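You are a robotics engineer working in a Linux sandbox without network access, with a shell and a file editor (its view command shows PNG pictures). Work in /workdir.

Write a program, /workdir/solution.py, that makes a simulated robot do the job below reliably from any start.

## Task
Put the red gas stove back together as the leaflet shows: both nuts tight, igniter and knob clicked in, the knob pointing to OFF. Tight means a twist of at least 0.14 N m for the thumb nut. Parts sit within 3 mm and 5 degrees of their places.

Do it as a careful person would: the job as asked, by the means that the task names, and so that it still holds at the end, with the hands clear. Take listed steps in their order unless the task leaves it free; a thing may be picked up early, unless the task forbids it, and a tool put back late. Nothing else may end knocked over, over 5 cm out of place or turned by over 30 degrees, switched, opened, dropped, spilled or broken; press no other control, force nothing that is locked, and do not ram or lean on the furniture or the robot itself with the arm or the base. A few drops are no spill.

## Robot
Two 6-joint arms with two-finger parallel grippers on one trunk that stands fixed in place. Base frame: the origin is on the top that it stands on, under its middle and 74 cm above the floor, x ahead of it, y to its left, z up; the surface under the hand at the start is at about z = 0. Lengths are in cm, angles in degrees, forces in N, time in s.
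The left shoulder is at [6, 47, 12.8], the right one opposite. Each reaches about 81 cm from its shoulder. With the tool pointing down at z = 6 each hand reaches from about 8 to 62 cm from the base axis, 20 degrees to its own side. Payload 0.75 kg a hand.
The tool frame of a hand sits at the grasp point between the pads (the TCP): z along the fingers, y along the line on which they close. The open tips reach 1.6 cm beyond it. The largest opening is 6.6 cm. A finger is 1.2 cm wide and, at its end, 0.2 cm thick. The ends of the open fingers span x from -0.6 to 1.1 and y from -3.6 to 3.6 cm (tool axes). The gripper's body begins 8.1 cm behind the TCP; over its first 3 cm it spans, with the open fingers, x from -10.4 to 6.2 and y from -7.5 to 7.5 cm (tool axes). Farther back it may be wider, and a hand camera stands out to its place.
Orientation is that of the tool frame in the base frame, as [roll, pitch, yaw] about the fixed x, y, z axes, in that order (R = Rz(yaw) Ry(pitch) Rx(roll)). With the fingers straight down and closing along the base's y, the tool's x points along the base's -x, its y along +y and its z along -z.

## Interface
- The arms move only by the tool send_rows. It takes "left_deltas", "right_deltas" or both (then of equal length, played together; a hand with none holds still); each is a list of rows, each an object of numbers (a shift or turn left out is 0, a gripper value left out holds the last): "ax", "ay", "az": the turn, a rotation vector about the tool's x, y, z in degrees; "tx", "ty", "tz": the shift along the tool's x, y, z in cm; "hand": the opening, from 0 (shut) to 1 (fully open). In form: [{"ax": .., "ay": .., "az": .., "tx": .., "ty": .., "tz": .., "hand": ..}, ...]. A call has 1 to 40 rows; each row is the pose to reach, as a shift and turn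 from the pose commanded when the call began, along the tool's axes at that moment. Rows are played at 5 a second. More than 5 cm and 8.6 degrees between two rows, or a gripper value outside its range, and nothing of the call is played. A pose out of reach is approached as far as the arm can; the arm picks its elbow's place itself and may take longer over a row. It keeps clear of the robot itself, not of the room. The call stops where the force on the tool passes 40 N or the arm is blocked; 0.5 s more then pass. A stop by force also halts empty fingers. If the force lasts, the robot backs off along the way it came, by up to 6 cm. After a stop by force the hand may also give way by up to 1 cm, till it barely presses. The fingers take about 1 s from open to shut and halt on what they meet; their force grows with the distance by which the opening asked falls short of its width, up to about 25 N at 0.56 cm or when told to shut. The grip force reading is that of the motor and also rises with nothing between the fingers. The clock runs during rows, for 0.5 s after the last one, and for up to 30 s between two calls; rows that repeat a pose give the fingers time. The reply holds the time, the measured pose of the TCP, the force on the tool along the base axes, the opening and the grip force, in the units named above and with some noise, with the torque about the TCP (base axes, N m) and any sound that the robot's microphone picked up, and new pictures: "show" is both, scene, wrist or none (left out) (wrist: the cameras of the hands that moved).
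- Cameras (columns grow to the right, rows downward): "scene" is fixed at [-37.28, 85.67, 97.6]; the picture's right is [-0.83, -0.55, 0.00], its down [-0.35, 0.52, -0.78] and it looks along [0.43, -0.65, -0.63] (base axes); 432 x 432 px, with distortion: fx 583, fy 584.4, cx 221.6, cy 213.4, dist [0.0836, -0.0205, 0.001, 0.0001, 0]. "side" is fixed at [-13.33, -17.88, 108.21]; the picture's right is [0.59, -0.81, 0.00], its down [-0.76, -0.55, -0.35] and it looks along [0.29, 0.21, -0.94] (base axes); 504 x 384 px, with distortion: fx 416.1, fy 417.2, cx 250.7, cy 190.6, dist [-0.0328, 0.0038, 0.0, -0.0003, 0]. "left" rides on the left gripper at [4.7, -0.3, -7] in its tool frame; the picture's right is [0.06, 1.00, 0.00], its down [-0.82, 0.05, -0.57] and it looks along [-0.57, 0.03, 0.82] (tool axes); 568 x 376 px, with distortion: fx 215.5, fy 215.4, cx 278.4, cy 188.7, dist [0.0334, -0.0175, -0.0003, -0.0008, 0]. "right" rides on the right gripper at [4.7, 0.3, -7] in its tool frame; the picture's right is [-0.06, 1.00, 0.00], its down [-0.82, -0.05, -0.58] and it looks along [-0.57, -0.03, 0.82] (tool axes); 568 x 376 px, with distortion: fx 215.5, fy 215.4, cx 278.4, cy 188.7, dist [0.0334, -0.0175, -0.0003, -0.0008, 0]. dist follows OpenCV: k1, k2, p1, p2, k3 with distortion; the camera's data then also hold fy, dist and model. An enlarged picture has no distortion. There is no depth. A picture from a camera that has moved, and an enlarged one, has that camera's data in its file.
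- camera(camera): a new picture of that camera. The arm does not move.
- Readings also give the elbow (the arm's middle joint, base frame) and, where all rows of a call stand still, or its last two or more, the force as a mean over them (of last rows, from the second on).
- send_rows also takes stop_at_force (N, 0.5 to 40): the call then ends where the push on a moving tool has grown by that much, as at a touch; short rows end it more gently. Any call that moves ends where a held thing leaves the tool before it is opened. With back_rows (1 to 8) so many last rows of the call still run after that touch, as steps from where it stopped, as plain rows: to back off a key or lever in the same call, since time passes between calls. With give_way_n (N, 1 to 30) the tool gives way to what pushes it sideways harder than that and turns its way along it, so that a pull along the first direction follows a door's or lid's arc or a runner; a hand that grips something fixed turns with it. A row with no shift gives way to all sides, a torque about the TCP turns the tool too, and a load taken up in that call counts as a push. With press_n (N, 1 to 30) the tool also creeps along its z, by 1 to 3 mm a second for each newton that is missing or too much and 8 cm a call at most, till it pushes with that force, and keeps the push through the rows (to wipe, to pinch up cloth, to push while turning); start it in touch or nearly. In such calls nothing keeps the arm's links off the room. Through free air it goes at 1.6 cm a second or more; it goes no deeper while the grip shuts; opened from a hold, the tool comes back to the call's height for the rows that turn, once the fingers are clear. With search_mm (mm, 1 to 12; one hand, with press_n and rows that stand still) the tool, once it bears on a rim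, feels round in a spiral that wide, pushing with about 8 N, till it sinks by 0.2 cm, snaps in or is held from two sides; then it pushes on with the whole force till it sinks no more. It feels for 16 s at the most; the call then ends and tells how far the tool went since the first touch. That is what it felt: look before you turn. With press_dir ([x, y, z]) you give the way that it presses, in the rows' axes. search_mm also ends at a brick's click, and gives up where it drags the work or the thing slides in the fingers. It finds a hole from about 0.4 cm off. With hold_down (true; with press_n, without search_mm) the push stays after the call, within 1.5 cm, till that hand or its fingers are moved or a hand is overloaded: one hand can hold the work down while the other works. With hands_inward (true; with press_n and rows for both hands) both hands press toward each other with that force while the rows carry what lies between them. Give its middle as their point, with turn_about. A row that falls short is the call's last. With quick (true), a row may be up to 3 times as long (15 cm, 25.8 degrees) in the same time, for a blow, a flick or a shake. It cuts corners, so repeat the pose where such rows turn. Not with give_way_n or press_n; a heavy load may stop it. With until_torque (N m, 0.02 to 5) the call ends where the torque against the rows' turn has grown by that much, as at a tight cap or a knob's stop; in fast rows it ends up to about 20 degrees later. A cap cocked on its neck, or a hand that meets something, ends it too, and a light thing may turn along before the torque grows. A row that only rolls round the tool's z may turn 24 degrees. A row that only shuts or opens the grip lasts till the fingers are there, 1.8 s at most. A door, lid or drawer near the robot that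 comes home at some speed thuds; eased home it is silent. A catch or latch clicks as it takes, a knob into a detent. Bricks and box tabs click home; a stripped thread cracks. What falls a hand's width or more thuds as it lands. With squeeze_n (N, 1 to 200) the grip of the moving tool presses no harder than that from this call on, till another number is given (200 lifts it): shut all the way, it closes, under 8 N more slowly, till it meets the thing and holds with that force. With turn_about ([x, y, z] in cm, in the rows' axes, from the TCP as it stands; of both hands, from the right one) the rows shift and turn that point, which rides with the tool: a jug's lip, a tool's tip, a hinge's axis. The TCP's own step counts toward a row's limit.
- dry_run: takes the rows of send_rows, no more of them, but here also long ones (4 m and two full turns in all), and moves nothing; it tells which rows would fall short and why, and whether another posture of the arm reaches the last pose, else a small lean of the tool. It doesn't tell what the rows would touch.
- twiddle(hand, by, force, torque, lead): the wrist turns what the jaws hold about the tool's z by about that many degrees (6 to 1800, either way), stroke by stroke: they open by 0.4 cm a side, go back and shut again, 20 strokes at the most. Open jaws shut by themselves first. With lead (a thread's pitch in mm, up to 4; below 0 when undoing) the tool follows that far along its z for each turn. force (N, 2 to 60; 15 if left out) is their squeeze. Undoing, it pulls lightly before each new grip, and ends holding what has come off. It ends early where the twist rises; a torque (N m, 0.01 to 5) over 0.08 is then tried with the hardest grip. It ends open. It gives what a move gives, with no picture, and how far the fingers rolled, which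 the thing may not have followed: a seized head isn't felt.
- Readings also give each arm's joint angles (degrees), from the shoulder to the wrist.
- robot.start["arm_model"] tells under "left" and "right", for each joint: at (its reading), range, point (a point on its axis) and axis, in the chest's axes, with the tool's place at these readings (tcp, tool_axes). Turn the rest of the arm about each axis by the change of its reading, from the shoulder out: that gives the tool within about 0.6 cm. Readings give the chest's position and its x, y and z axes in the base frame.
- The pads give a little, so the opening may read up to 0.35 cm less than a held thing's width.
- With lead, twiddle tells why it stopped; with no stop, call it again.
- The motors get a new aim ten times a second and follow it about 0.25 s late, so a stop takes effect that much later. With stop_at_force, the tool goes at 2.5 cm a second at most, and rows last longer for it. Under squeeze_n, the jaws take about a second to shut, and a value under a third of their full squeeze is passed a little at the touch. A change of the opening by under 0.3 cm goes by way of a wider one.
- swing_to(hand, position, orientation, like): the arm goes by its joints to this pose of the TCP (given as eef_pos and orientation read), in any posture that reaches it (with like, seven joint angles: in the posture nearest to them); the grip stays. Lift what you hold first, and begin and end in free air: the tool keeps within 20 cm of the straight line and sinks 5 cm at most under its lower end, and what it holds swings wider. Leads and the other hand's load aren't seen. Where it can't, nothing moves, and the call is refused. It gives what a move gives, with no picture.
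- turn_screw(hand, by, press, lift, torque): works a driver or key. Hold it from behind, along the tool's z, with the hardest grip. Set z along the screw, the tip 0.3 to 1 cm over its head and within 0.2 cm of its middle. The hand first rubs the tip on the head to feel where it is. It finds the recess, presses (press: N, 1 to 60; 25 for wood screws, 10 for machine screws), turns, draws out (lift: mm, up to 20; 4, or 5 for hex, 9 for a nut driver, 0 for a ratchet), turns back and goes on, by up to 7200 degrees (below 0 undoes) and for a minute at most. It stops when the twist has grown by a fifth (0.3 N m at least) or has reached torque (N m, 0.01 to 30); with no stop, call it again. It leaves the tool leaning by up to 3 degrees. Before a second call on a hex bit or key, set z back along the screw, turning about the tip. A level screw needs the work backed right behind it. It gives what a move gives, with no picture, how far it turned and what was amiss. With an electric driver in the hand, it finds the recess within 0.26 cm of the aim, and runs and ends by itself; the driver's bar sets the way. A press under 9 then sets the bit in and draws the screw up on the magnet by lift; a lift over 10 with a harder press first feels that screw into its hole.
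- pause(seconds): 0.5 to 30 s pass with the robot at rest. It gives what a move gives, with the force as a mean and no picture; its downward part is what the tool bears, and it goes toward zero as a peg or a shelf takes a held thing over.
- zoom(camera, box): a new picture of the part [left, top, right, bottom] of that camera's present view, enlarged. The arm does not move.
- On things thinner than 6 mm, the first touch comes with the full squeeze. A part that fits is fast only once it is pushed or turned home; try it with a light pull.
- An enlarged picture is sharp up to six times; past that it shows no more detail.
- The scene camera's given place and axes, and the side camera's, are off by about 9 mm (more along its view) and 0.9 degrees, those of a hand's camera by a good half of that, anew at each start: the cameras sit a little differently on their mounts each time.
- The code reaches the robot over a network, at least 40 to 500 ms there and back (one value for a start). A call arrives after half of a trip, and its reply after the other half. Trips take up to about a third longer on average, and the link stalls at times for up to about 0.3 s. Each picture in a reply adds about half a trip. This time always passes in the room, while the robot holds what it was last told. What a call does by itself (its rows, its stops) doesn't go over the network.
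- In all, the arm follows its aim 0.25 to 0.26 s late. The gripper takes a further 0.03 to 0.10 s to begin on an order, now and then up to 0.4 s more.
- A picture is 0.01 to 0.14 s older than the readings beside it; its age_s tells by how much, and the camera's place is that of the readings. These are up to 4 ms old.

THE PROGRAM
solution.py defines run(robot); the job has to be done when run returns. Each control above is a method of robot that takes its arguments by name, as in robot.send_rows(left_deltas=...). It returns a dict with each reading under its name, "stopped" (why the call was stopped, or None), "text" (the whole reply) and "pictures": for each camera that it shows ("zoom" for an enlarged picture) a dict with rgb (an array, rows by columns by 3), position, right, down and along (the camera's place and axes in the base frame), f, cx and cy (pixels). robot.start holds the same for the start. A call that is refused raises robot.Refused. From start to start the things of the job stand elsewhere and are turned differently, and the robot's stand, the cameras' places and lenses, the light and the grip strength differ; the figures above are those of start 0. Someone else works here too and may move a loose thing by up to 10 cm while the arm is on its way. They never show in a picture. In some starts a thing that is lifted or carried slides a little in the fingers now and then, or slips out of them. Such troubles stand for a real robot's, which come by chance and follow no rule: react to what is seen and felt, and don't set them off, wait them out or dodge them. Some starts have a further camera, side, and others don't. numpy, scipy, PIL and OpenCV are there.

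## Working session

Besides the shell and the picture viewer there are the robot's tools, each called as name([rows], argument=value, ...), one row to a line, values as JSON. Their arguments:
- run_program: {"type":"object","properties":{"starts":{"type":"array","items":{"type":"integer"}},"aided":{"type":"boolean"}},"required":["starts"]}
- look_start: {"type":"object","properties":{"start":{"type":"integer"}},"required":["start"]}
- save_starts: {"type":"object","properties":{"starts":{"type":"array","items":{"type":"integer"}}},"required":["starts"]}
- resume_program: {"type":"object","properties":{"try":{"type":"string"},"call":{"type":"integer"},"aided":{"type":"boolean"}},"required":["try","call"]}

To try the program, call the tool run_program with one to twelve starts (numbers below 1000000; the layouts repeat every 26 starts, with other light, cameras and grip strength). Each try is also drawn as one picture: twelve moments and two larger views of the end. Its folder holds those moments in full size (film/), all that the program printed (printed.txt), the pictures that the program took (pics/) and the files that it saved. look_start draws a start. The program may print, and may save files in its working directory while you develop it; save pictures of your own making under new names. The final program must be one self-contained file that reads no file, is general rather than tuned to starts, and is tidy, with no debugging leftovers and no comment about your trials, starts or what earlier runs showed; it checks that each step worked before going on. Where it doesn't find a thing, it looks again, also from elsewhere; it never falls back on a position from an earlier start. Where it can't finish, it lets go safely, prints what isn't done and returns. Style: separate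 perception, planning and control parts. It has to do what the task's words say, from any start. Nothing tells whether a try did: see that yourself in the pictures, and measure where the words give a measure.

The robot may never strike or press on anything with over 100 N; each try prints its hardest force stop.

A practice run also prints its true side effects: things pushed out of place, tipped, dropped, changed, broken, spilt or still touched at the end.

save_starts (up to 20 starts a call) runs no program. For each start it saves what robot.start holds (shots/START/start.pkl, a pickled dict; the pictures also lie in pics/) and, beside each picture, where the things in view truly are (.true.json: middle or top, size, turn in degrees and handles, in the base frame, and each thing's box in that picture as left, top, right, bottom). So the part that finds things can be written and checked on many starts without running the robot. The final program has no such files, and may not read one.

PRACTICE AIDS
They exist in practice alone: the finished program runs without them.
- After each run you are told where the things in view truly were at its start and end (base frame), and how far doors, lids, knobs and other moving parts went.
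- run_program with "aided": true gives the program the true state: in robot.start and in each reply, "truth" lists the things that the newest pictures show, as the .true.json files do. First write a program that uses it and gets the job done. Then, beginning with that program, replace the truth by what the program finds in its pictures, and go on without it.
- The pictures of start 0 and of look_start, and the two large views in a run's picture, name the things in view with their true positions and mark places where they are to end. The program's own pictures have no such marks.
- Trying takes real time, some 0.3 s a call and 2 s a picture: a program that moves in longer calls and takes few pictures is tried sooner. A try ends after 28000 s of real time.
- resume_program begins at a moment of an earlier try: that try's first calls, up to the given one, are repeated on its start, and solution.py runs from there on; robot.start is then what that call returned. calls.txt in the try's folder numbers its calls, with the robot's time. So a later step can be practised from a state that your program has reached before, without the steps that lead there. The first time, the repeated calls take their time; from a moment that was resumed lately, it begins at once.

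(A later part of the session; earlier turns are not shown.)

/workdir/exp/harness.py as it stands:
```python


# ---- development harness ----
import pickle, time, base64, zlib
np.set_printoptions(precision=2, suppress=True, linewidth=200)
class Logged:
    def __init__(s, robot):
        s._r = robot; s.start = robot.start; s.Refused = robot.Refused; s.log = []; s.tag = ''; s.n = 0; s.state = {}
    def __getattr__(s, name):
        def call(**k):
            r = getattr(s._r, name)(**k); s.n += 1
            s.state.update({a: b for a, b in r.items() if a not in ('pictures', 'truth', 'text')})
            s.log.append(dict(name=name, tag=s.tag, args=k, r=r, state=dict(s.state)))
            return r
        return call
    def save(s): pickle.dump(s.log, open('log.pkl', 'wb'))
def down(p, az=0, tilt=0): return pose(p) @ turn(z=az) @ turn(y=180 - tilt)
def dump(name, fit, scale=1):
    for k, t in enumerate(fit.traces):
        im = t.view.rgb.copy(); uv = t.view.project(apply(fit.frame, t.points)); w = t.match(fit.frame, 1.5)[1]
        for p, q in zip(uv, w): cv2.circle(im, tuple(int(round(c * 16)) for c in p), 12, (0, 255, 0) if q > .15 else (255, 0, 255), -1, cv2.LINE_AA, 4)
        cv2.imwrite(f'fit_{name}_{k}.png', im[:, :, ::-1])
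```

```bash
cd /workdir && ls && wc -l src/*.py exp/*.py && cat mk.sh && cat src/00_head.py src/10_solids.py
```

```text
__pycache__
dev
exp
mk.sh
pics
runs
shots
solution.py
src
start0
view
   114 src/00_head.py
   202 src/10_solids.py
   272 src/20_models.py
   169 src/30_edges.py
   130 src/35_find.py
    68 src/40_calibration.py
    84 src/45_sight.py
    46 src/50_chain.py
   195 src/60_plans.py
   234 src/70_arm.py
   247 src/80_skills.py
    12 exp/aid.py
    63 exp/base.py
    17 exp/e1.py
    36 exp/e2.py
    32 exp/e3.py
    25 exp/e4.py
    45 exp/e5.py
    20 exp/e6.py
    23 exp/e7.py
    20 exp/e8.py
    22 exp/harness.py
    36 exp/j1.py
     1 exp/layouts.py
    81 exp/proto.py
    75 exp/watch.py
  2269 total
#!/bin/bash
cat /workdir/src/*.py /workdir/exp/harness.py "$@" > /workdir/solution.py; python3 -m py_compile /workdir/solution.py
"""Reassembles the red gas stove with two arms, in the order of its leaflet.

Lengths are in cm, angles in degrees, poses are 4 x 4 matrices in the base frame.
"""
import itertools
from dataclasses import dataclass, field

import cv2
import numpy as np
from scipy.optimize import least_squares
from scipy.spatial import ConvexHull
from scipy.spatial.transform import Rotation


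class Trouble(Exception):
    """A step did not go as it should."""


# ======================================================================================
# Geometry
# ======================================================================================

UP = np.array([0.0, 0.0, 1.0])


def unit(v):
    v = np.asarray(v, float)
    return v / np.maximum(np.linalg.norm(v, axis=-1, keepdims=True), 1e-12)


def wrap(angle, period=360.0):
    return (angle + period / 2) % period - period / 2


def rotation(vector):
    return cv2.Rodrigues(np.radians(np.asarray(vector, float)))[0]


def rotation_vector(matrix):
    return np.degrees(Rotation.from_matrix(matrix[:3, :3]).as_rotvec())


def pose(position=(0, 0, 0), axes=np.eye(3)):
    result = np.eye(4)
    result[:3, :3], result[:3, 3] = axes, position
    return result


def shift(x=0.0, y=0.0, z=0.0):
    return pose((x, y, z))


def turn(x=0.0, y=0.0, z=0.0):
    return pose(axes=rotation((x, y, z)))


def inverse(frame):
    return pose(-frame[:3, :3].T @ frame[:3, 3], frame[:3, :3].T)


def apply(frame, points):
    return np.asarray(points, float) @ frame[:3, :3].T + frame[:3, 3]


def from_vector(vector):
    return pose(vector[:3], rotation(vector[3:]))


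def to_vector(frame):
    return np.r_[frame[:3, 3], rotation_vector(frame)]


def heading(vector):
    return np.degrees(np.arctan2(vector[1], vector[0]))


def yaw_of(frame):
    return heading(frame[:3, 0])


def tilt_of(frame):
    return np.degrees(np.arccos(np.clip(frame[2, 2], -1, 1)))


def distance(a, b):
    return float(np.linalg.norm(np.asarray(a, float) - b))


def blend(a, b, share):
    """The pose that share of the way from a to b."""
    return pose(a[:3, 3] + share * (b[:3, 3] - a[:3, 3]),
                a[:3, :3] @ rotation(share * rotation_vector(inverse(a) @ b)))


def swing_between(a, b):
    """The smallest rotation that takes direction a to direction b."""
    axis = np.cross(a, b)
    return rotation(unit(axis) * np.degrees(np.arctan2(np.linalg.norm(axis), np.dot(a, b))))


def levelled(frame):
    """The frame stood upright."""
    return pose(frame[:3, 3], swing_between(frame[:3, 2], UP) @ frame[:3, :3])


def slid(start, end):
    """The frame start, brought as near to end as shifts and turns about the vertical take it."""
    return pose(end[:3, 3], rotation(UP * rotation_vector(end[:3, :3] @ start[:3, :3].T)) @ start[:3, :3])


def angle_between(a, b):
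    return float(np.linalg.norm(rotation_vector(inverse(a) @ b)))


# ======================================================================================
# Solids: shapes that can be hit by rays and that know their outline
# ======================================================================================

PAINTS = {
    'table': (110, 145, 165), 'red': (190, 45, 30), 'steel': (190, 186, 172),
    'cast': (130, 126, 115), 'floor': (88, 75, 58), 'black': (44, 41, 36),
    'brass': (190, 150, 25), 'wood': (180, 132, 62), 'white': (222, 220, 214),
    'copper': (200, 105, 30), 'finger': (32, 29, 25), 'unknown': (128, 128, 128),
}
PAINT_NAMES = list(PAINTS)
PAINT_COLOURS = np.array(list(PAINTS.values()), float)


class Block:
    """A convex solid given by its corners; bevel is the radius of its edges, bore that of a hole down its middle."""

    def __init__(self, corners, paint, bevel=0.0, traced=True, bore=0.0):
        self.corners, self.bore = np.asarray(corners, float), bore
        self.paint, self.bevel, self.traced = PAINT_NAMES.index(paint), bevel, traced
        hull = ConvexHull(self.corners)
        normals = hull.equations[:, :3]
        self.planes = np.unique(hull.equations.round(6), axis=0)
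        edges = {}
        for i, neighbours in enumerate(hull.neighbors):
            for j in neighbours:
                if j > i and normals[i] @ normals[j] < 0.9999:
                    ends = tuple(sorted(set(hull.simplices[i]) & set(hull.simplices[j])))
                    edges[ends] = (normals[i], normals[j])
        self.edges = [(*self.corners[list(ends)], *edges[ends]) for ends in sorted(edges)]
        self.centre = self.corners.mean(0)
        self.radius = np.linalg.norm(self.corners - self.centre, axis=1).max()

    def moved(self, frame):
        return Block(apply(frame, self.corners), PAINT_NAMES[self.paint], self.bevel, self.traced, self.bore)

    def gap(self, points):
        """How far points are outside; below zero within."""
        outside = (points @ self.planes[:, :3].T + self.planes[:, 3]).max(1)
        return np.maximum(outside, self.bore - self.off_middle(points)) if self.bore else outside

    def off_middle(self, points):
        return np.linalg.norm((points - self.centre)[:, :2], axis=1)

    def skin(self, step):
        return np.concatenate([np.linspace(a, b, int(distance(a, b) / step) + 2) for a, b, _, _ in self.edges])

    def hit(self, eye, rays):
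        normals = self.planes[:, :3]
        slope = rays @ normals.T
        reach = -(normals @ eye + self.planes[:, 3]) / np.where(np.abs(slope) < 1e-12, 1e-12, slope)
        enter = np.where(slope <= -1e-12, reach, -np.inf)
        leave = np.where(slope > -1e-12, reach, np.inf).min(1)
        depth = enter.max(1)
        found = (depth < leave) & (depth > 0)
        if self.bore:
            found[found] = self.off_middle(eye + depth[found, None] * rays[found]) > self.bore
        return np.where(found, depth, np.inf), normals[enter.argmax(1)]

    def outline(self, eye, step):
        """Yields (points on the sharp edge, tangents, points as they appear) for each edge."""
        for a, b, first, second in self.edges:
            facing = int(first @ (eye - a) > 0) + int(second @ (eye - a) > 0)
            if facing == 0:
                continue
            count = max(1, int(distance(a, b) / step + 0.37))
            points = a + np.outer((np.arange(count) + 0.5) / count, b - a)
            tangents = np.tile(unit(b - a), (count, 1))
            seen = points
            if self.bevel and facing == 1:
                outward = unit(np.cross(b - a, a - eye))
                outward *= np.sign(outward @ (first + second))
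                seen = points + self.bevel * (outward - (first + second) / (1 + first @ second))
            yield points, tangents, seen


class Lathe:
    """A solid of revolution about an upright axis; its (radius, z) profile runs anticlockwise."""

    bevel = 0.0

    def __init__(self, profile, paint, at=(0, 0), traced=True):
        self.profile = np.asarray(profile, float)
        self.paint, self.traced = PAINT_NAMES.index(paint), traced
        self.axis = np.array([at[0], at[1], 0.0])
        low, high = self.profile[:, 1].min(), self.profile[:, 1].max()
        self.centre = self.axis + UP * (low + high) / 2
        self.radius = np.hypot(self.profile[:, 0].max(), (high - low) / 2)

    def moved(self, frame):
        """This solid under a frame that stands upright."""
        x, y, z = apply(frame, self.axis)
        return Lathe(self.profile + (0, z), PAINT_NAMES[self.paint], (x, y), self.traced)

    def gap(self, points):
        flat = np.c_[np.linalg.norm((points - self.axis)[:, :2], axis=1), points[:, 2]]
        offset, run = flat[:, None] - self.profile[:-1], np.diff(self.profile, axis=0)
        share = np.clip((offset * run).sum(2) / (run * run).sum(1), 0, 1)
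        nearest = np.linalg.norm(offset - share[..., None] * run, axis=2).min(1)
        level = offset[..., 1] / np.where(run[:, 1] == 0, 1e-9, run[:, 1])
        walls_outside = ((level >= 0) & (level < 1) & (level * run[:, 0] > offset[..., 0])).sum(1)
        return np.where(walls_outside % 2, -nearest, nearest)

    def skin(self, step):
        return np.concatenate([points for points, _, _ in self.outline(self.axis + 100 * UP, step)])

    def hit(self, eye, rays):
        eye = eye - self.axis
        best, normals = np.full(len(rays), np.inf), np.zeros((len(rays), 3))
        climb = np.where(np.abs(rays[:, 2]) < 1e-9, 1e-9, rays[:, 2])
        for (r0, z0), (r1, z1) in zip(self.profile, self.profile[1:]):
            if abs(z1 - z0) < 1e-6:
                roots = [(z0 - eye[2]) / climb]
            else:
                taper = (r1 - r0) / (z1 - z0)
                level = r0 + taper * (eye[2] - z0)
                a = (rays[:, :2] ** 2).sum(1) - (taper * climb) ** 2
                a = np.where(np.abs(a) < 1e-12, 1e-12, a)
                b = rays[:, :2] @ eye[:2] - taper * level * climb
                square = b * b - a * (eye[:2] @ eye[:2] - level ** 2)
                root = np.sqrt(np.abs(square))
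                roots = [np.where(square > 0, (-b + sign * root) / a, -1.0) for sign in (-1, 1)]
            outward, upward = unit((z1 - z0, r0 - r1))
            for depth in roots:
                points = eye + depth[:, None] * rays
                radius = np.hypot(points[:, 0], points[:, 1])
                found = ((depth > 0) & (depth < best)
                         & (radius > min(r0, r1) - 1e-5) & (radius < max(r0, r1) + 1e-5)
                         & (points[:, 2] > min(z0, z1) - 1e-5) & (points[:, 2] < max(z0, z1) + 1e-5))
                best[found] = depth[found]
                normals[found, :2] = outward * unit(points[found, :2])
                normals[found, 2] = upward
        return best, normals

    def outline(self, eye, step):
        eye = eye - self.axis
        closed = np.array_equal(self.profile[0], self.profile[-1])
        for radius, z in self.profile[int(closed):]:
            if radius > 0:
                count = max(12, int(2 * np.pi * radius / step))
                angle = np.arange(count) * 2 * np.pi / count
                cos, sin = np.cos(angle), np.sin(angle)
                points = self.axis + np.c_[radius * cos, radius * sin, np.full(count, z)]
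                yield points, np.c_[-sin, cos, np.zeros(count)], points
        for (r0, z0), (r1, z1) in zip(self.profile, self.profile[1:]):
            if z1 - z0 < 0.05:
                continue
            cos = (r0 + (r1 - r0) / (z1 - z0) * (eye[2] - z0)) / max(np.hypot(*eye[:2]), 1e-6)
            if abs(cos) >= 1:
                continue
            count = max(1, int((z1 - z0) / step + 0.37))
            for sign in (-1, 1):
                angle = np.arctan2(eye[1], eye[0]) + sign * np.arccos(cos)
                radial = np.array([np.cos(angle), np.sin(angle), 0.0])
                a, b = (r0 + 0.002) * radial + z0 * UP, (r1 + 0.002) * radial + z1 * UP
                points = self.axis + a + np.outer((np.arange(count) + 0.5) / count, b - a)
                yield points, np.tile(unit(b - a), (count, 1)), points


def box(x, y, z, paint, frame=np.eye(4), **options):
    return Block(apply(frame, list(itertools.product(x, y, z))), paint, **options)


def slab(outline, y, paint, **options):
    """A convex (x, z) outline drawn out along y."""
    return Block([(x, side, z) for x, z in outline for side in y], paint, **options)


def rod(radius, z, paint, **options):
    return Lathe([(0, z[0]), (radius, z[0]), (radius, z[1]), (0, z[1])], paint, **options)


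def cast_rays(bodies, eye, rays):
    """Depth, paint, normal and body number of what each unit ray meets first, else of the table."""
    with np.errstate(divide='ignore'):
        depth = np.where(rays[:, 2] < 0, (eye[2] + 1.0) / -rays[:, 2], np.inf)
    paint, owner = np.zeros(len(rays), int), np.full(len(rays), -1)
    normal = np.tile(UP, (len(rays), 1))
    for number, (solids, frame) in enumerate(bodies):
        origin, local = apply(inverse(frame), eye), rays @ frame[:3, :3]
        for solid in solids:
            offset = solid.centre - origin
            near = np.flatnonzero(offset @ offset - (local @ offset) ** 2 <= solid.radius ** 2 + 1e-6)
            if len(near):
                reach, facing = solid.hit(origin, local[near])
                first = reach < depth[near]
                near = near[first]
                depth[near], paint[near], owner[near] = reach[first], solid.paint, number
                normal[near] = facing[first] @ frame[:3, :3].T
    return depth, paint, normal, owner


def least_gap(points, bodies, enough):
    """The smallest gap between the points and the bodies or the table; wider than enough counts as enough."""
    least = min(enough, points[:, 2].min())
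    for solids, frame in bodies:
        local = apply(inverse(frame), points)
        for solid in solids:
            near = local[((local - solid.centre) ** 2).sum(1) < (solid.radius + max(least, 0)) ** 2]
            if len(near):
                least = min(least, solid.gap(near).min())
    return least
```

```bash
cd /workdir && cat src/20_models.py src/30_edges.py
```

```text
# ======================================================================================
# Models of the hand, the stove and its parts; each part's origin is under its middle
# ======================================================================================

FULL_OPENING = 6.6
TIPS = np.array([0.3, 0.0, 1.6])  # between the fingers' ends, in the tool's frame
PAD = np.array([0.3, 0.0, 1.1])   # where things are held


def finger_section(opening, side, z, x, y):
    return [(TIPS[0] + a, side * (opening / 2 + b), z) for a in x for b in y]


def finger_solids(opening):
    """Both fingers in the tool's frame."""
    solids = []
    for side in (-1, 1):
        end = finger_section(opening, side, TIPS[2], (-0.5, 0.5), (0.0, 0.17))
        middle = finger_section(opening, side, -2.5, (-1.93, 1.29), (0.39, 1.94))
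        root = (finger_section(opening, side, -4.3, (-2.6, 1.65), (0.55, 2.7))
                + finger_section(opening, side, -5.4, (-3.0, 2.6), (0.6, 2.8))
                + finger_section(opening, side, -8.0, (-3.0, 2.6), (0.6, 2.8)))
        solids += [Block(end + middle, 'finger'), Block(middle + root, 'finger', traced=False)]
    return solids


def grid(x, y, z, step):
    """Points that fill a box."""
    return np.array(list(itertools.product(*(np.linspace(a, b, int((b - a) / step) + 2) for a, b in (x, y, z)))))


def finger_points(opening):
    """Points on the fingers, in the tool's frame."""
    points = []
    for z in np.r_[np.linspace(TIPS[2], -2.5, 11), np.linspace(-3.4, -8, 6)]:
        back, front, inner, outer = (np.interp(-z, (-TIPS[2], 2.5, 4.3, 5.4), row) for row in (
            (-0.5, -1.93, -2.6, -3.0), (0.5, 1.29, 1.65, 2.6), (0.0, 0.39, 0.55, 0.6), (0.17, 1.94, 2.7, 2.8)))
        for side in (-1, 1):
            points += finger_section(opening, side, z, np.linspace(back, front, 5), (inner, outer))
    return np.array(points)


HAND_POINTS = np.concatenate([grid((-10.4, 6.2), (-3.5, 3.5), (-12, -8.1), 2.5), grid((3.2, 6.2), (-2, 2), (-7, -6), 2),
                              grid((-3.5, 3.5), (-7.5, 7.5), (-12, -8.1), 2.5), grid((-3, 3), (-3, 3), (-22, -14), 3)])


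def robot_solids(shoulders):
    """The pole in the middle and the arms' stands."""
    solids = [Lathe([(0, 0), (5.3, 0), (5.3, 5), (4, 12), (3, 60), (0, 60)], 'finger')]
    for x, y, _ in shoulders:
        solids += [Lathe([(0, 0), (10.8, 0), (10.8, 1.2), (6.5, 1.2), (6.5, 16), (0, 16)], 'finger', (x, y)),
                   box((x - 21, x), (y - 5.5, y + 5.5), (0, 6), 'finger')]
    return solids


def hole(radius, z, at=(0, 0)):
    return Lathe([(radius, z + 0.01), (0, z + 0.01)], 'unknown', at=at)


# The stove's origin is under the burner, x points to the gas canister and -y to the word OFF.
FOOT, FLOOR, BRACKET, SOCKET_TOP, LEDGE, RIM, SHAFT_TOP = 1.51, 1.79, 2.59, 3.91, 5.95, 6.55, 7.7
STUDS = (0.0, -5.8), (0.0, 5.8)
SOCKET, SHAFT = (4.0, 0.0), (14.87, -7.25)
STUD_TOP = 3.53


def case_solids():
    well, walls = 9.45, (FOOT, RIM)
    arch = [(14.8 + 4.7 * np.cos(a), 4.27 + 4.23 * np.sin(a)) for a in np.linspace(0, np.pi, 17)]
    solids = [box((-well, well), (-well, well), (FOOT, FLOOR), 'floor'),
              box((-1.58, 1.58), (-7.6, 7.6), (BRACKET - 0.2, BRACKET), 'steel'),
              box((10.12, 19.54), (-11.3, -4.51), (FOOT, RIM - 0.03), 'black', bevel=0.2),
              slab([(10.1, FOOT), (19.5, FOOT), *arch], (-4.34, 11.27), 'red', traced=False),
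              Lathe([(0.75, FLOOR), (0.75, SOCKET_TOP), (0.345, SOCKET_TOP), (0.345, 2.5), (0, 2.5)], 'black', SOCKET),
              Lathe([(0.39, BRACKET), (0.39, 3.15), (0.27, 3.45), (0, 3.45)], 'brass'),
              Lathe([(0.29, RIM), (0.29, SHAFT_TOP - 0.15), (0.2, SHAFT_TOP), (0, SHAFT_TOP)], 'brass', SHAFT)]
    for side, stud in zip((-1, 1), STUDS):
        solids += [box((-10.12, 10.12), (side * well, side * 11.3), walls, 'red', bevel=0.1),
                   box((side * well, side * 10.12), (-well, well), walls, 'red', bevel=0.1),
                   Lathe([(0.285, BRACKET), (0.285, STUD_TOP - 0.15), (0.2, STUD_TOP), (0, STUD_TOP)], 'steel', stud),
                   *(box((end * 7.04, end * well), (side * 7.04, side * well), (LEDGE - 0.1, LEDGE), 'steel')
                     for end in (-1, 1))]
    return solids


def body_solids():
    return [box((-1.39, 1.39), (-7.2, 7.2), (0, 0.26), 'cast'), *(hole(0.39, 0.26, stud) for stud in STUDS),
            Lathe([(1.33, 0.26), (1.33, 3.72), (2.8, 3.72), (2.8, 4.8), (2.27, 4.8), (2.27, 4.04),
                   (0.9, 4.04), (0.9, 0.4), (0, 0.4)], 'cast')]


SLOTS = [turn(z=45 + 90 * n) @ shift(10.02) @ turn(z=180) for n in range(4)]
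PLATE_TOP, SLOT_TOP = 0.25, 1.47


def plate_solids():
    solids = [box((-9.25, 9.25), (-9.25, 9.25), (0, PLATE_TOP), 'steel', bore=5.3),
              Lathe([(5.19, 0), (5.5, 0), (5.5, PLATE_TOP), (5.5, 2.0), (5.19, 2.0), (5.19, 0)], 'steel')]
    for slot in SLOTS:
        solids += [box((-1.43, 1.43), (-0.5, 0.5), (PLATE_TOP, SLOT_TOP), 'steel', slot),
                   box((-1.24, 1.24), (-0.29, 0.29), (SLOT_TOP, SLOT_TOP + 0.01), 'unknown', slot)]
    return solids


def ring_solids():
    return [Lathe([(1.62, 0), (2.2, 0), (2.2, 0.5), (2.75, 0.5), (2.9, 1.7), (1.62, 1.7), (1.62, 0)], 'brass')]


def cap_solids():
    return [Lathe([(0, 0), (1.55, 0), (1.55, 0.46), (2.8, 0.46), (2.8, 1.26), (0, 1.6)], 'black')]


def knob_solids():
    """The pointer lies along +x."""
    return [rod(1.8, (0, 1.18), 'black'), box((-1.71, 1.71), (-0.55, 0.55), (0.9, 2.8), 'black', bevel=0.2),
            box((0.2, 1.47), (-0.16, 0.16), (2.8, 2.81), 'white')]


def nut_solids():
    return [Lathe([(0.33, 0), (0.8, 0), (0.8, 0.53), (1.05, 0.53), (1.05, 1.53), (0.33, 1.6), (0.33, 0)], 'brass'),
            hole(0.33, 1.6)]


def knurled_solids():
    """The nut with its thirty teeth, as an enlarged picture shows it."""
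    teeth = [(*radius * rotation((angle + end) * UP)[:2, 0], z) for end in (0, 180) for z in (0.53, 1.53)
             for radius, angle in ((1.015, -6), (1.107, 0), (1.015, 6))]
    return [*(Block(apply(turn(z=angle), teeth), 'unknown') for angle in range(0, 180, 12)),
            rod(0.8, (0, 0.53), 'brass'), Lathe([(0.9, 1.53), (0.4, 1.6), (0, 1.6)], 'brass', traced=False),
            hole(0.33, 1.6)]


def igniter_solids():
    return [Lathe([(0, 0), (0.3, 0), (0.3, 1.05), (0, 1.05)], 'unknown', traced=False),
            Lathe([(0, 1.05), (0.6, 1.05), (0.6, 3.78), (0.4, 4.2), (0, 4.2)], 'white'), rod(0.11, (4.2, 5.5), 'cast')]


def prong_solids():
    """The origin is under the tab and the long arm lies along +x."""
    sides = (-0.15, 0.15)
    return [slab([(-1.1, 0), (1.1, 0), (1.1, 1.9), (-1.1, 1.9)], sides, 'black'),
            slab([(-1.1, 1.83), (1.1, 1.83), (2.0, 3.24), (2.0, 4.3), (-2.0, 4.3), (-2.0, 3.01)], sides, 'black'),
            slab([(1.99, 3.24), (6.0, 3.74), (6.0, 4.3), (1.99, 4.3)], sides, 'black')]


IGNITER_IN_BOARD = shift(z=0.8)
PRONGS_IN_RACK = [shift(y=y, z=1.2) for y in (-6, -2, 2, 6)]


def board_solids():
    """The origin is under the igniter's holder."""
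    return [box((-14.5, 2.5), (-2.2, 2.2), (0, 0.5), 'wood'), rod(1.1, (0.5, 1.86), 'wood')]


def rack_solids():
    return [box((-2.5, 4.5), (-8, 8), (0, 1.12), 'wood'),
            *(box((-1.63, 1.63), (-0.68, 0.68), (-0.08, 1.15), 'wood', seat) for seat in PRONGS_IN_RACK)]


def filled(solids, content, places):
    """A holder's solids together with those of what it holds."""
    return solids + [solid.moved(place) for place in places for solid in content]


def leaflet_solids():
    """The origin is at the middle of its foot; it leans toward +x."""
    return [slab([(0, 0), (0.4, 0), (13.6, 26.3), (13.2, 26.5)], (-21, 21), 'white')]


@dataclass(eq=False)
class Kind:
    """A kind of thing and the way to hold it."""

    name: str
    solids: list
    period: float = 360.0  # the turn after which it looks the same; 0 for a round thing
    grips: tuple = ()      # (point between the pads, heading of the hand) for upright grasps
    width: float = 0.0     # between the pads when held
    gape: float = 0.0      # opening of the fingers round it
    stands: bool = True    # whether it can be set down upright on the table
    on_axis: bool = False  # whether it must be held on the wrist's axis
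    lying: tuple = ()      # other ways in which it can rest on the table

    def __post_init__(self):
        self.skin = np.concatenate([solid.skin(1.0) for solid in self.solids])
        self.middle = (self.skin.min(0) + self.skin.max(0)) / 2
        self.size = 2 * np.linalg.norm(self.skin - self.middle, axis=1).max()
        self.pad = PAD * (not self.on_axis, 1, 1)
        self.turns = [turn(z=angle) for angle in np.arange(0, 360, self.period or 15)]


def across(point, headings=(0, 180)):
    return [(np.array(point, float), angle) for angle in headings]


CASE = Kind('stove', case_solids())
LEAFLET = Kind('leaflet', leaflet_solids())
BOARD = Kind('parts board', board_solids())
RACK = Kind('prong rack', rack_solids())
IGNITER = Kind('igniter', igniter_solids(), 0, across((0, 0, 2.6), (0,)), 1.1, 3.2, stands=False)
BODY = Kind('burner body', body_solids(), 180, across((0, 0, 4.1), range(0, 180, 15)), 5.56, FULL_OPENING)
NUT = Kind('thumb nut', nut_solids(), 0, across((0, 0, 1.15), (0,)), 2.08, 3.4, on_axis=True,
           lying=(shift(x=-0.8, z=1.07) @ turn(y=90),))
KNURLED = knurled_solids()
PLATE = Kind('drip plate', plate_solids(), 90,
             [grip for angle in range(-30, 31, 15)
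              for grip in across(rotation(angle * UP) @ (5.35, 0, 1.15), (angle + 90, angle - 90))], 0.3, 2.2)
RING = Kind('flame ring', ring_solids(), 0, across((0, 0, 1.15), (0,)), 5.7, FULL_OPENING)
CAP = Kind('burner cap', cap_solids(), 0, across((0, 0, 1.05), (0,)), 5.55, FULL_OPENING)
PRONG = Kind('pan prong', prong_solids(), 360, across((0.3, 0, 2.8)), 0.25, 2.0, stands=False)
KNOB = Kind('stove knob', knob_solids(), 360, across((0, 0, 2.0)), 1.05, 3.0)


class Thing:
    """A thing and its pose, given in the frame of what holds it: another thing, a hand or, if None, the table."""

    def __init__(self, kind, local, holder=None):
        self.kind, self.local, self.holder = kind, local, holder

    @property
    def frame(self):
        return self.local if self.holder is None else self.holder.frame @ self.local

    @property
    def root(self):
        """The thing at the bottom of the stack."""
        return self.holder.root if isinstance(self.holder, Thing) else self

    def put(self, frame, holder=None):
        self.local = frame if holder is None else inverse(holder.frame) @ frame
        self.holder = holder

    def rides_on(self, other):
        return self.holder is other or (isinstance(self.holder, Thing) and self.holder.rides_on(other))


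@dataclass
class Seat:
    """A place for a thing, in the frame of its holder."""

    holder: Thing
    local: np.ndarray
    depth: float = 0.0  # how far the thing sinks after it first meets the holder
    clicks: bool = False
    lean: float = 45.0  # the most that the hand may lean there
    rolls: tuple = ()   # if given, the hand's x must have one of these headings there, and room to roll on

    @property
    def frame(self):
        return self.local if self.holder is None else self.holder.frame @ self.local


class Scene:
    """What is known to be on the table."""

    def __init__(self, shoulders):
        self.robot = (robot_solids(shoulders), np.eye(4))
        self.things = []

    def all(self, kind):
        return [thing for thing in self.things if thing.kind is kind]

    def one(self, kind):
        return next(iter(self.all(kind)), None)

    def bodies(self, *left_out):
        return [(thing.kind.solids, thing.frame) for thing in self.things if thing not in left_out]

    def obstacles(self, *left_out):
        return [*self.bodies(*left_out), self.robot]
# ======================================================================================
# Perception: fitting a solid's edges to pictures
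# ======================================================================================

class View:
    """A picture, the pose of its camera (x right, y down, z along), the fingers in it and the table's tone."""

    def __init__(self, picture, frame=None, fingers=(), table=None):
        self.fingers, self.table, self.shares = list(fingers), table, None
        self.rgb = np.ascontiguousarray(picture['rgb'])
        self.smooth = cv2.GaussianBlur(self.rgb.astype(np.float32), (0, 0), 0.6)
        self.size = np.array(self.rgb.shape[1::-1])
        self.focal = np.array([picture['f'], picture.get('fy', picture['f'])], float)
        self.enlarged = self.focal[0] > 450
        self.centre = np.array([picture['cx'], picture['cy']], float)
        self.lens = np.asarray(picture.get('dist', np.zeros(5)), float)
        left, _, right = np.linalg.svd(np.c_[picture['right'], picture['down'], picture['along']])
        self.read_frame = pose(picture['position'], left @ right)
        self.frame = self.read_frame if frame is None else frame

    def distort(self, flat):
        k1, k2, p1, p2, k3 = self.lens
        x, y = flat[..., 0], flat[..., 1]
        square = np.minimum(x * x + y * y, 3.0)
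        gain = 1 + square * (k1 + square * (k2 + square * k3))
        return np.stack([x * gain + 2 * p1 * x * y + p2 * (square + 2 * x * x),
                         y * gain + 2 * p2 * x * y + p1 * (square + 2 * y * y)], -1)

    def project(self, points):
        local = apply(inverse(self.frame), points)
        flat = np.where(local[..., 2:] > 0.5, local[..., :2] / np.maximum(local[..., 2:], 0.5), 99.0)
        return self.distort(flat) * self.focal + self.centre

    def rays(self, pixels):
        wanted = (np.asarray(pixels, float) - self.centre) / self.focal
        flat = wanted.copy()
        for _ in range(6):
            flat += wanted - self.distort(flat)
        return unit(np.concatenate([flat, np.ones_like(flat[..., :1])], -1)) @ self.frame[:3, :3].T

    def on_plane(self, pixels, height):
        """Where the rays through these pixels meet the level plane at that height."""
        rays, eye = self.rays(pixels), self.frame[:3, 3]
        return eye + rays * ((height - eye[2]) / np.minimum(rays[..., 2:], -1e-3))

    def holds(self, pixels, margin=0.0):
        return ((pixels >= margin) & (pixels <= self.size - 1 - margin)).all(-1)

    def colours(self, pixels):
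        """Colours at a two-dimensional array of pixels."""
        return cv2.remap(self.smooth, pixels.astype(np.float32), None, cv2.INTER_CUBIC,
                         borderMode=cv2.BORDER_REPLICATE)


def tone(colours):
    """Brightness and two hues on a logarithmic scale, so that differences ignore exposure."""
    red, green, blue = np.moveaxis(np.log(np.maximum(colours, 0) + 20.0), -1, 0)
    return np.stack([(red + green + blue) / 3, red - green, green - blue], -1)


class Trace:
    """The visible edges of one body in one view, with the colour step expected across each."""

    def __init__(self, view, solids, frame, others, spacing=5.0):
        self.view = view
        eye = view.frame[:3, 3]
        local_eye = apply(inverse(frame), eye)
        scale = np.median([distance(solid.centre, local_eye) for solid in solids]) / view.focal[0]
        self.step = spacing * scale
        pieces = [piece for solid in solids if solid.traced for piece in solid.outline(local_eye, self.step)]
        sharp, tangents, points = (np.concatenate(column) for column in zip(*pieces))
        edge = np.concatenate([np.full(len(piece[0]), n) for n, piece in enumerate(pieces)])
        index = np.flatnonzero(view.holds(view.project(apply(frame, sharp)), 4))
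        world = apply(frame, sharp[index])
        pixels = view.project(world)
        along = unit(view.project(world + 0.01 * tangents[index] @ frame[:3, :3].T) - pixels)
        across = np.c_[-along[:, 1], along[:, 0]]
        rays = np.concatenate([unit(world - eye), view.rays(pixels + 1.3 * across),
                               view.rays(pixels - 1.3 * across)])
        depth, paint, normal, owner = (np.split(column, 3) for column in
                                       cast_rays([(solids, frame), *view.fingers, *others], eye, rays))
        keep = depth[0] > np.linalg.norm(world - eye, axis=1) - 0.06
        keep &= (owner[1] == 0) | (owner[2] == 0)
        keep &= (paint[1] != paint[2]) | (np.abs(normal[1] - normal[2])[:, 2] > 0.4)
        sides = [tone(PAINT_COLOURS[paint[n]] * (0.5 + 0.5 * np.clip(normal[n][:, 2:], 0, 1))) for n in (1, 2)]
        self.index, self.edge = index[keep], edge[index[keep]]
        self.points, self.tangents = points[self.index], tangents[self.index]
        self.expected = (sides[0] - sides[1])[keep]
        unknown = PAINT_NAMES.index('unknown')
        self.open_minded = ((paint[1] == unknown) | (paint[2] == unknown))[keep]

    def search(self, frame, reach):
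        """Looks across each edge for colour steps, and rates how well each fits the expected one."""
        world = apply(frame, self.points)
        self.anchor = self.view.project(world)
        along = unit(self.view.project(world + 0.01 * self.tangents @ frame[:3, :3].T) - self.anchor)
        self.across = np.c_[-along[:, 1], along[:, 0]]
        offsets = np.arange(-reach - 2.5, reach + 2.6, 0.5)
        line = self.anchor[:, None] + offsets[:, None] * self.across[:, None]
        profile = sum(self.view.colours(line + side * along[:, None]) for side in (-1.2, 0, 1.2)) / 3
        slope = np.linalg.norm(profile[:, 2:] - profile[:, :-2], axis=2)[:, 2:-2]
        before, peak, after = slope[:, :-2], slope[:, 1:-1], slope[:, 2:]
        tones = tone(profile)
        step = tones[:, 8:] - tones[:, :-8]
        expected = self.expected[:, None]
        share = (step[..., 1:] * expected[..., 1:]).sum(2) / ((expected[..., 1:] ** 2).sum(2) + 1e-3)
        hue_error = np.linalg.norm(step[..., 1:] - np.clip(share, 0.45, 1.8)[..., None] * expected[..., 1:], axis=2)
        hue_error /= 0.2 + 0.25 * np.linalg.norm(expected[..., 1:], axis=2) + 0.15 * np.abs(step[..., 0])
        light = step[..., 0] * np.sign(expected[..., 0])
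        light_error = np.maximum(0.6 * np.abs(expected[..., 0]) - 0.2 - light, 0) / 0.35
        likeness = np.where(self.open_minded[:, None], 0.7, np.exp(-hue_error ** 2 - light_error ** 2))
        strength = np.tanh(np.linalg.norm(step, axis=2) / 0.35) * np.tanh(np.maximum(peak - 2.5, 0) / 12)
        is_peak = (peak >= before) & (peak > after) & self.view.holds(line[:, 4:-4], 2)
        self.merit = np.where(is_peak, likeness * strength, 0)
        self.offsets = offsets[4:-4] + 0.25 * (before - after) / np.minimum(before - 2 * peak + after, -1e-6)

    def position(self, frame):
        return ((self.view.project(apply(frame, self.points)) - self.anchor) * self.across).sum(1)

    def match(self, frame, width):
        """For each point the offset to the likeliest step near it, and that step's weight."""
        gaps = self.offsets - self.position(frame)[:, None]
        weights = self.merit / (1 + (gaps / width) ** 2) ** 2
        rows, best = np.arange(len(gaps)), weights.argmax(1)
        return np.where(weights[rows, best] > 0, gaps[rows, best], 0), weights[rows, best]


@dataclass
class Fit:
    frame: np.ndarray
    support: float
    points: int
    information: np.ndarray
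    traces: list = field(default_factory=list)


def fit_pose(views, solids, start, spread, others=(), reach=8.0, pivot=np.eye(4)):
    """Moves a body from start till its edges lie on those in the views.

    spread is the doubt about start: shifts along and turns about the axes of the body's pivot frame.
    Support is the share of its visible edges that the pictures bear out.
    """
    prior = np.diag(1 / np.asarray(spread, float) ** 2)
    back = inverse(pivot)

    def placed(vector):
        return start @ pivot @ from_vector(vector) @ back

    state, information, traces = np.zeros(6), prior, []
    stages = [reach / 2 ** n for n in range(8) if reach / 2 ** n > 3.5] + [3.0, 2.0]
    for stage in stages:
        traces = [Trace(view, solids, placed(state), others) for view in views]
        traces = [trace for trace in traces if len(trace.points) > 3]
        if not traces:
            return Fit(start, 0.0, 0, prior)
        slopes = []
        for trace in traces:
            trace.search(placed(state), np.ceil(stage))
            slopes.append(np.stack([trace.position(placed(state + 0.01 * axis)) / 0.01 for axis in np.eye(6)], 1))
        slopes = np.concatenate(slopes)
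        for width in np.geomspace(stage, max(stage / 3, 0.8), 5):
            gaps, weights = map(np.concatenate, zip(*(trace.match(placed(state), width) for trace in traces)))
            weighted = slopes.T * weights
            information = weighted @ slopes + prior
            state = state + np.linalg.solve(information, weighted @ gaps - prior @ state)
    weights = np.concatenate([trace.match(placed(state), 1.5)[1] for trace in traces])
    return Fit(placed(state), float((weights > 0.15).mean()), len(weights), information, traces)
```

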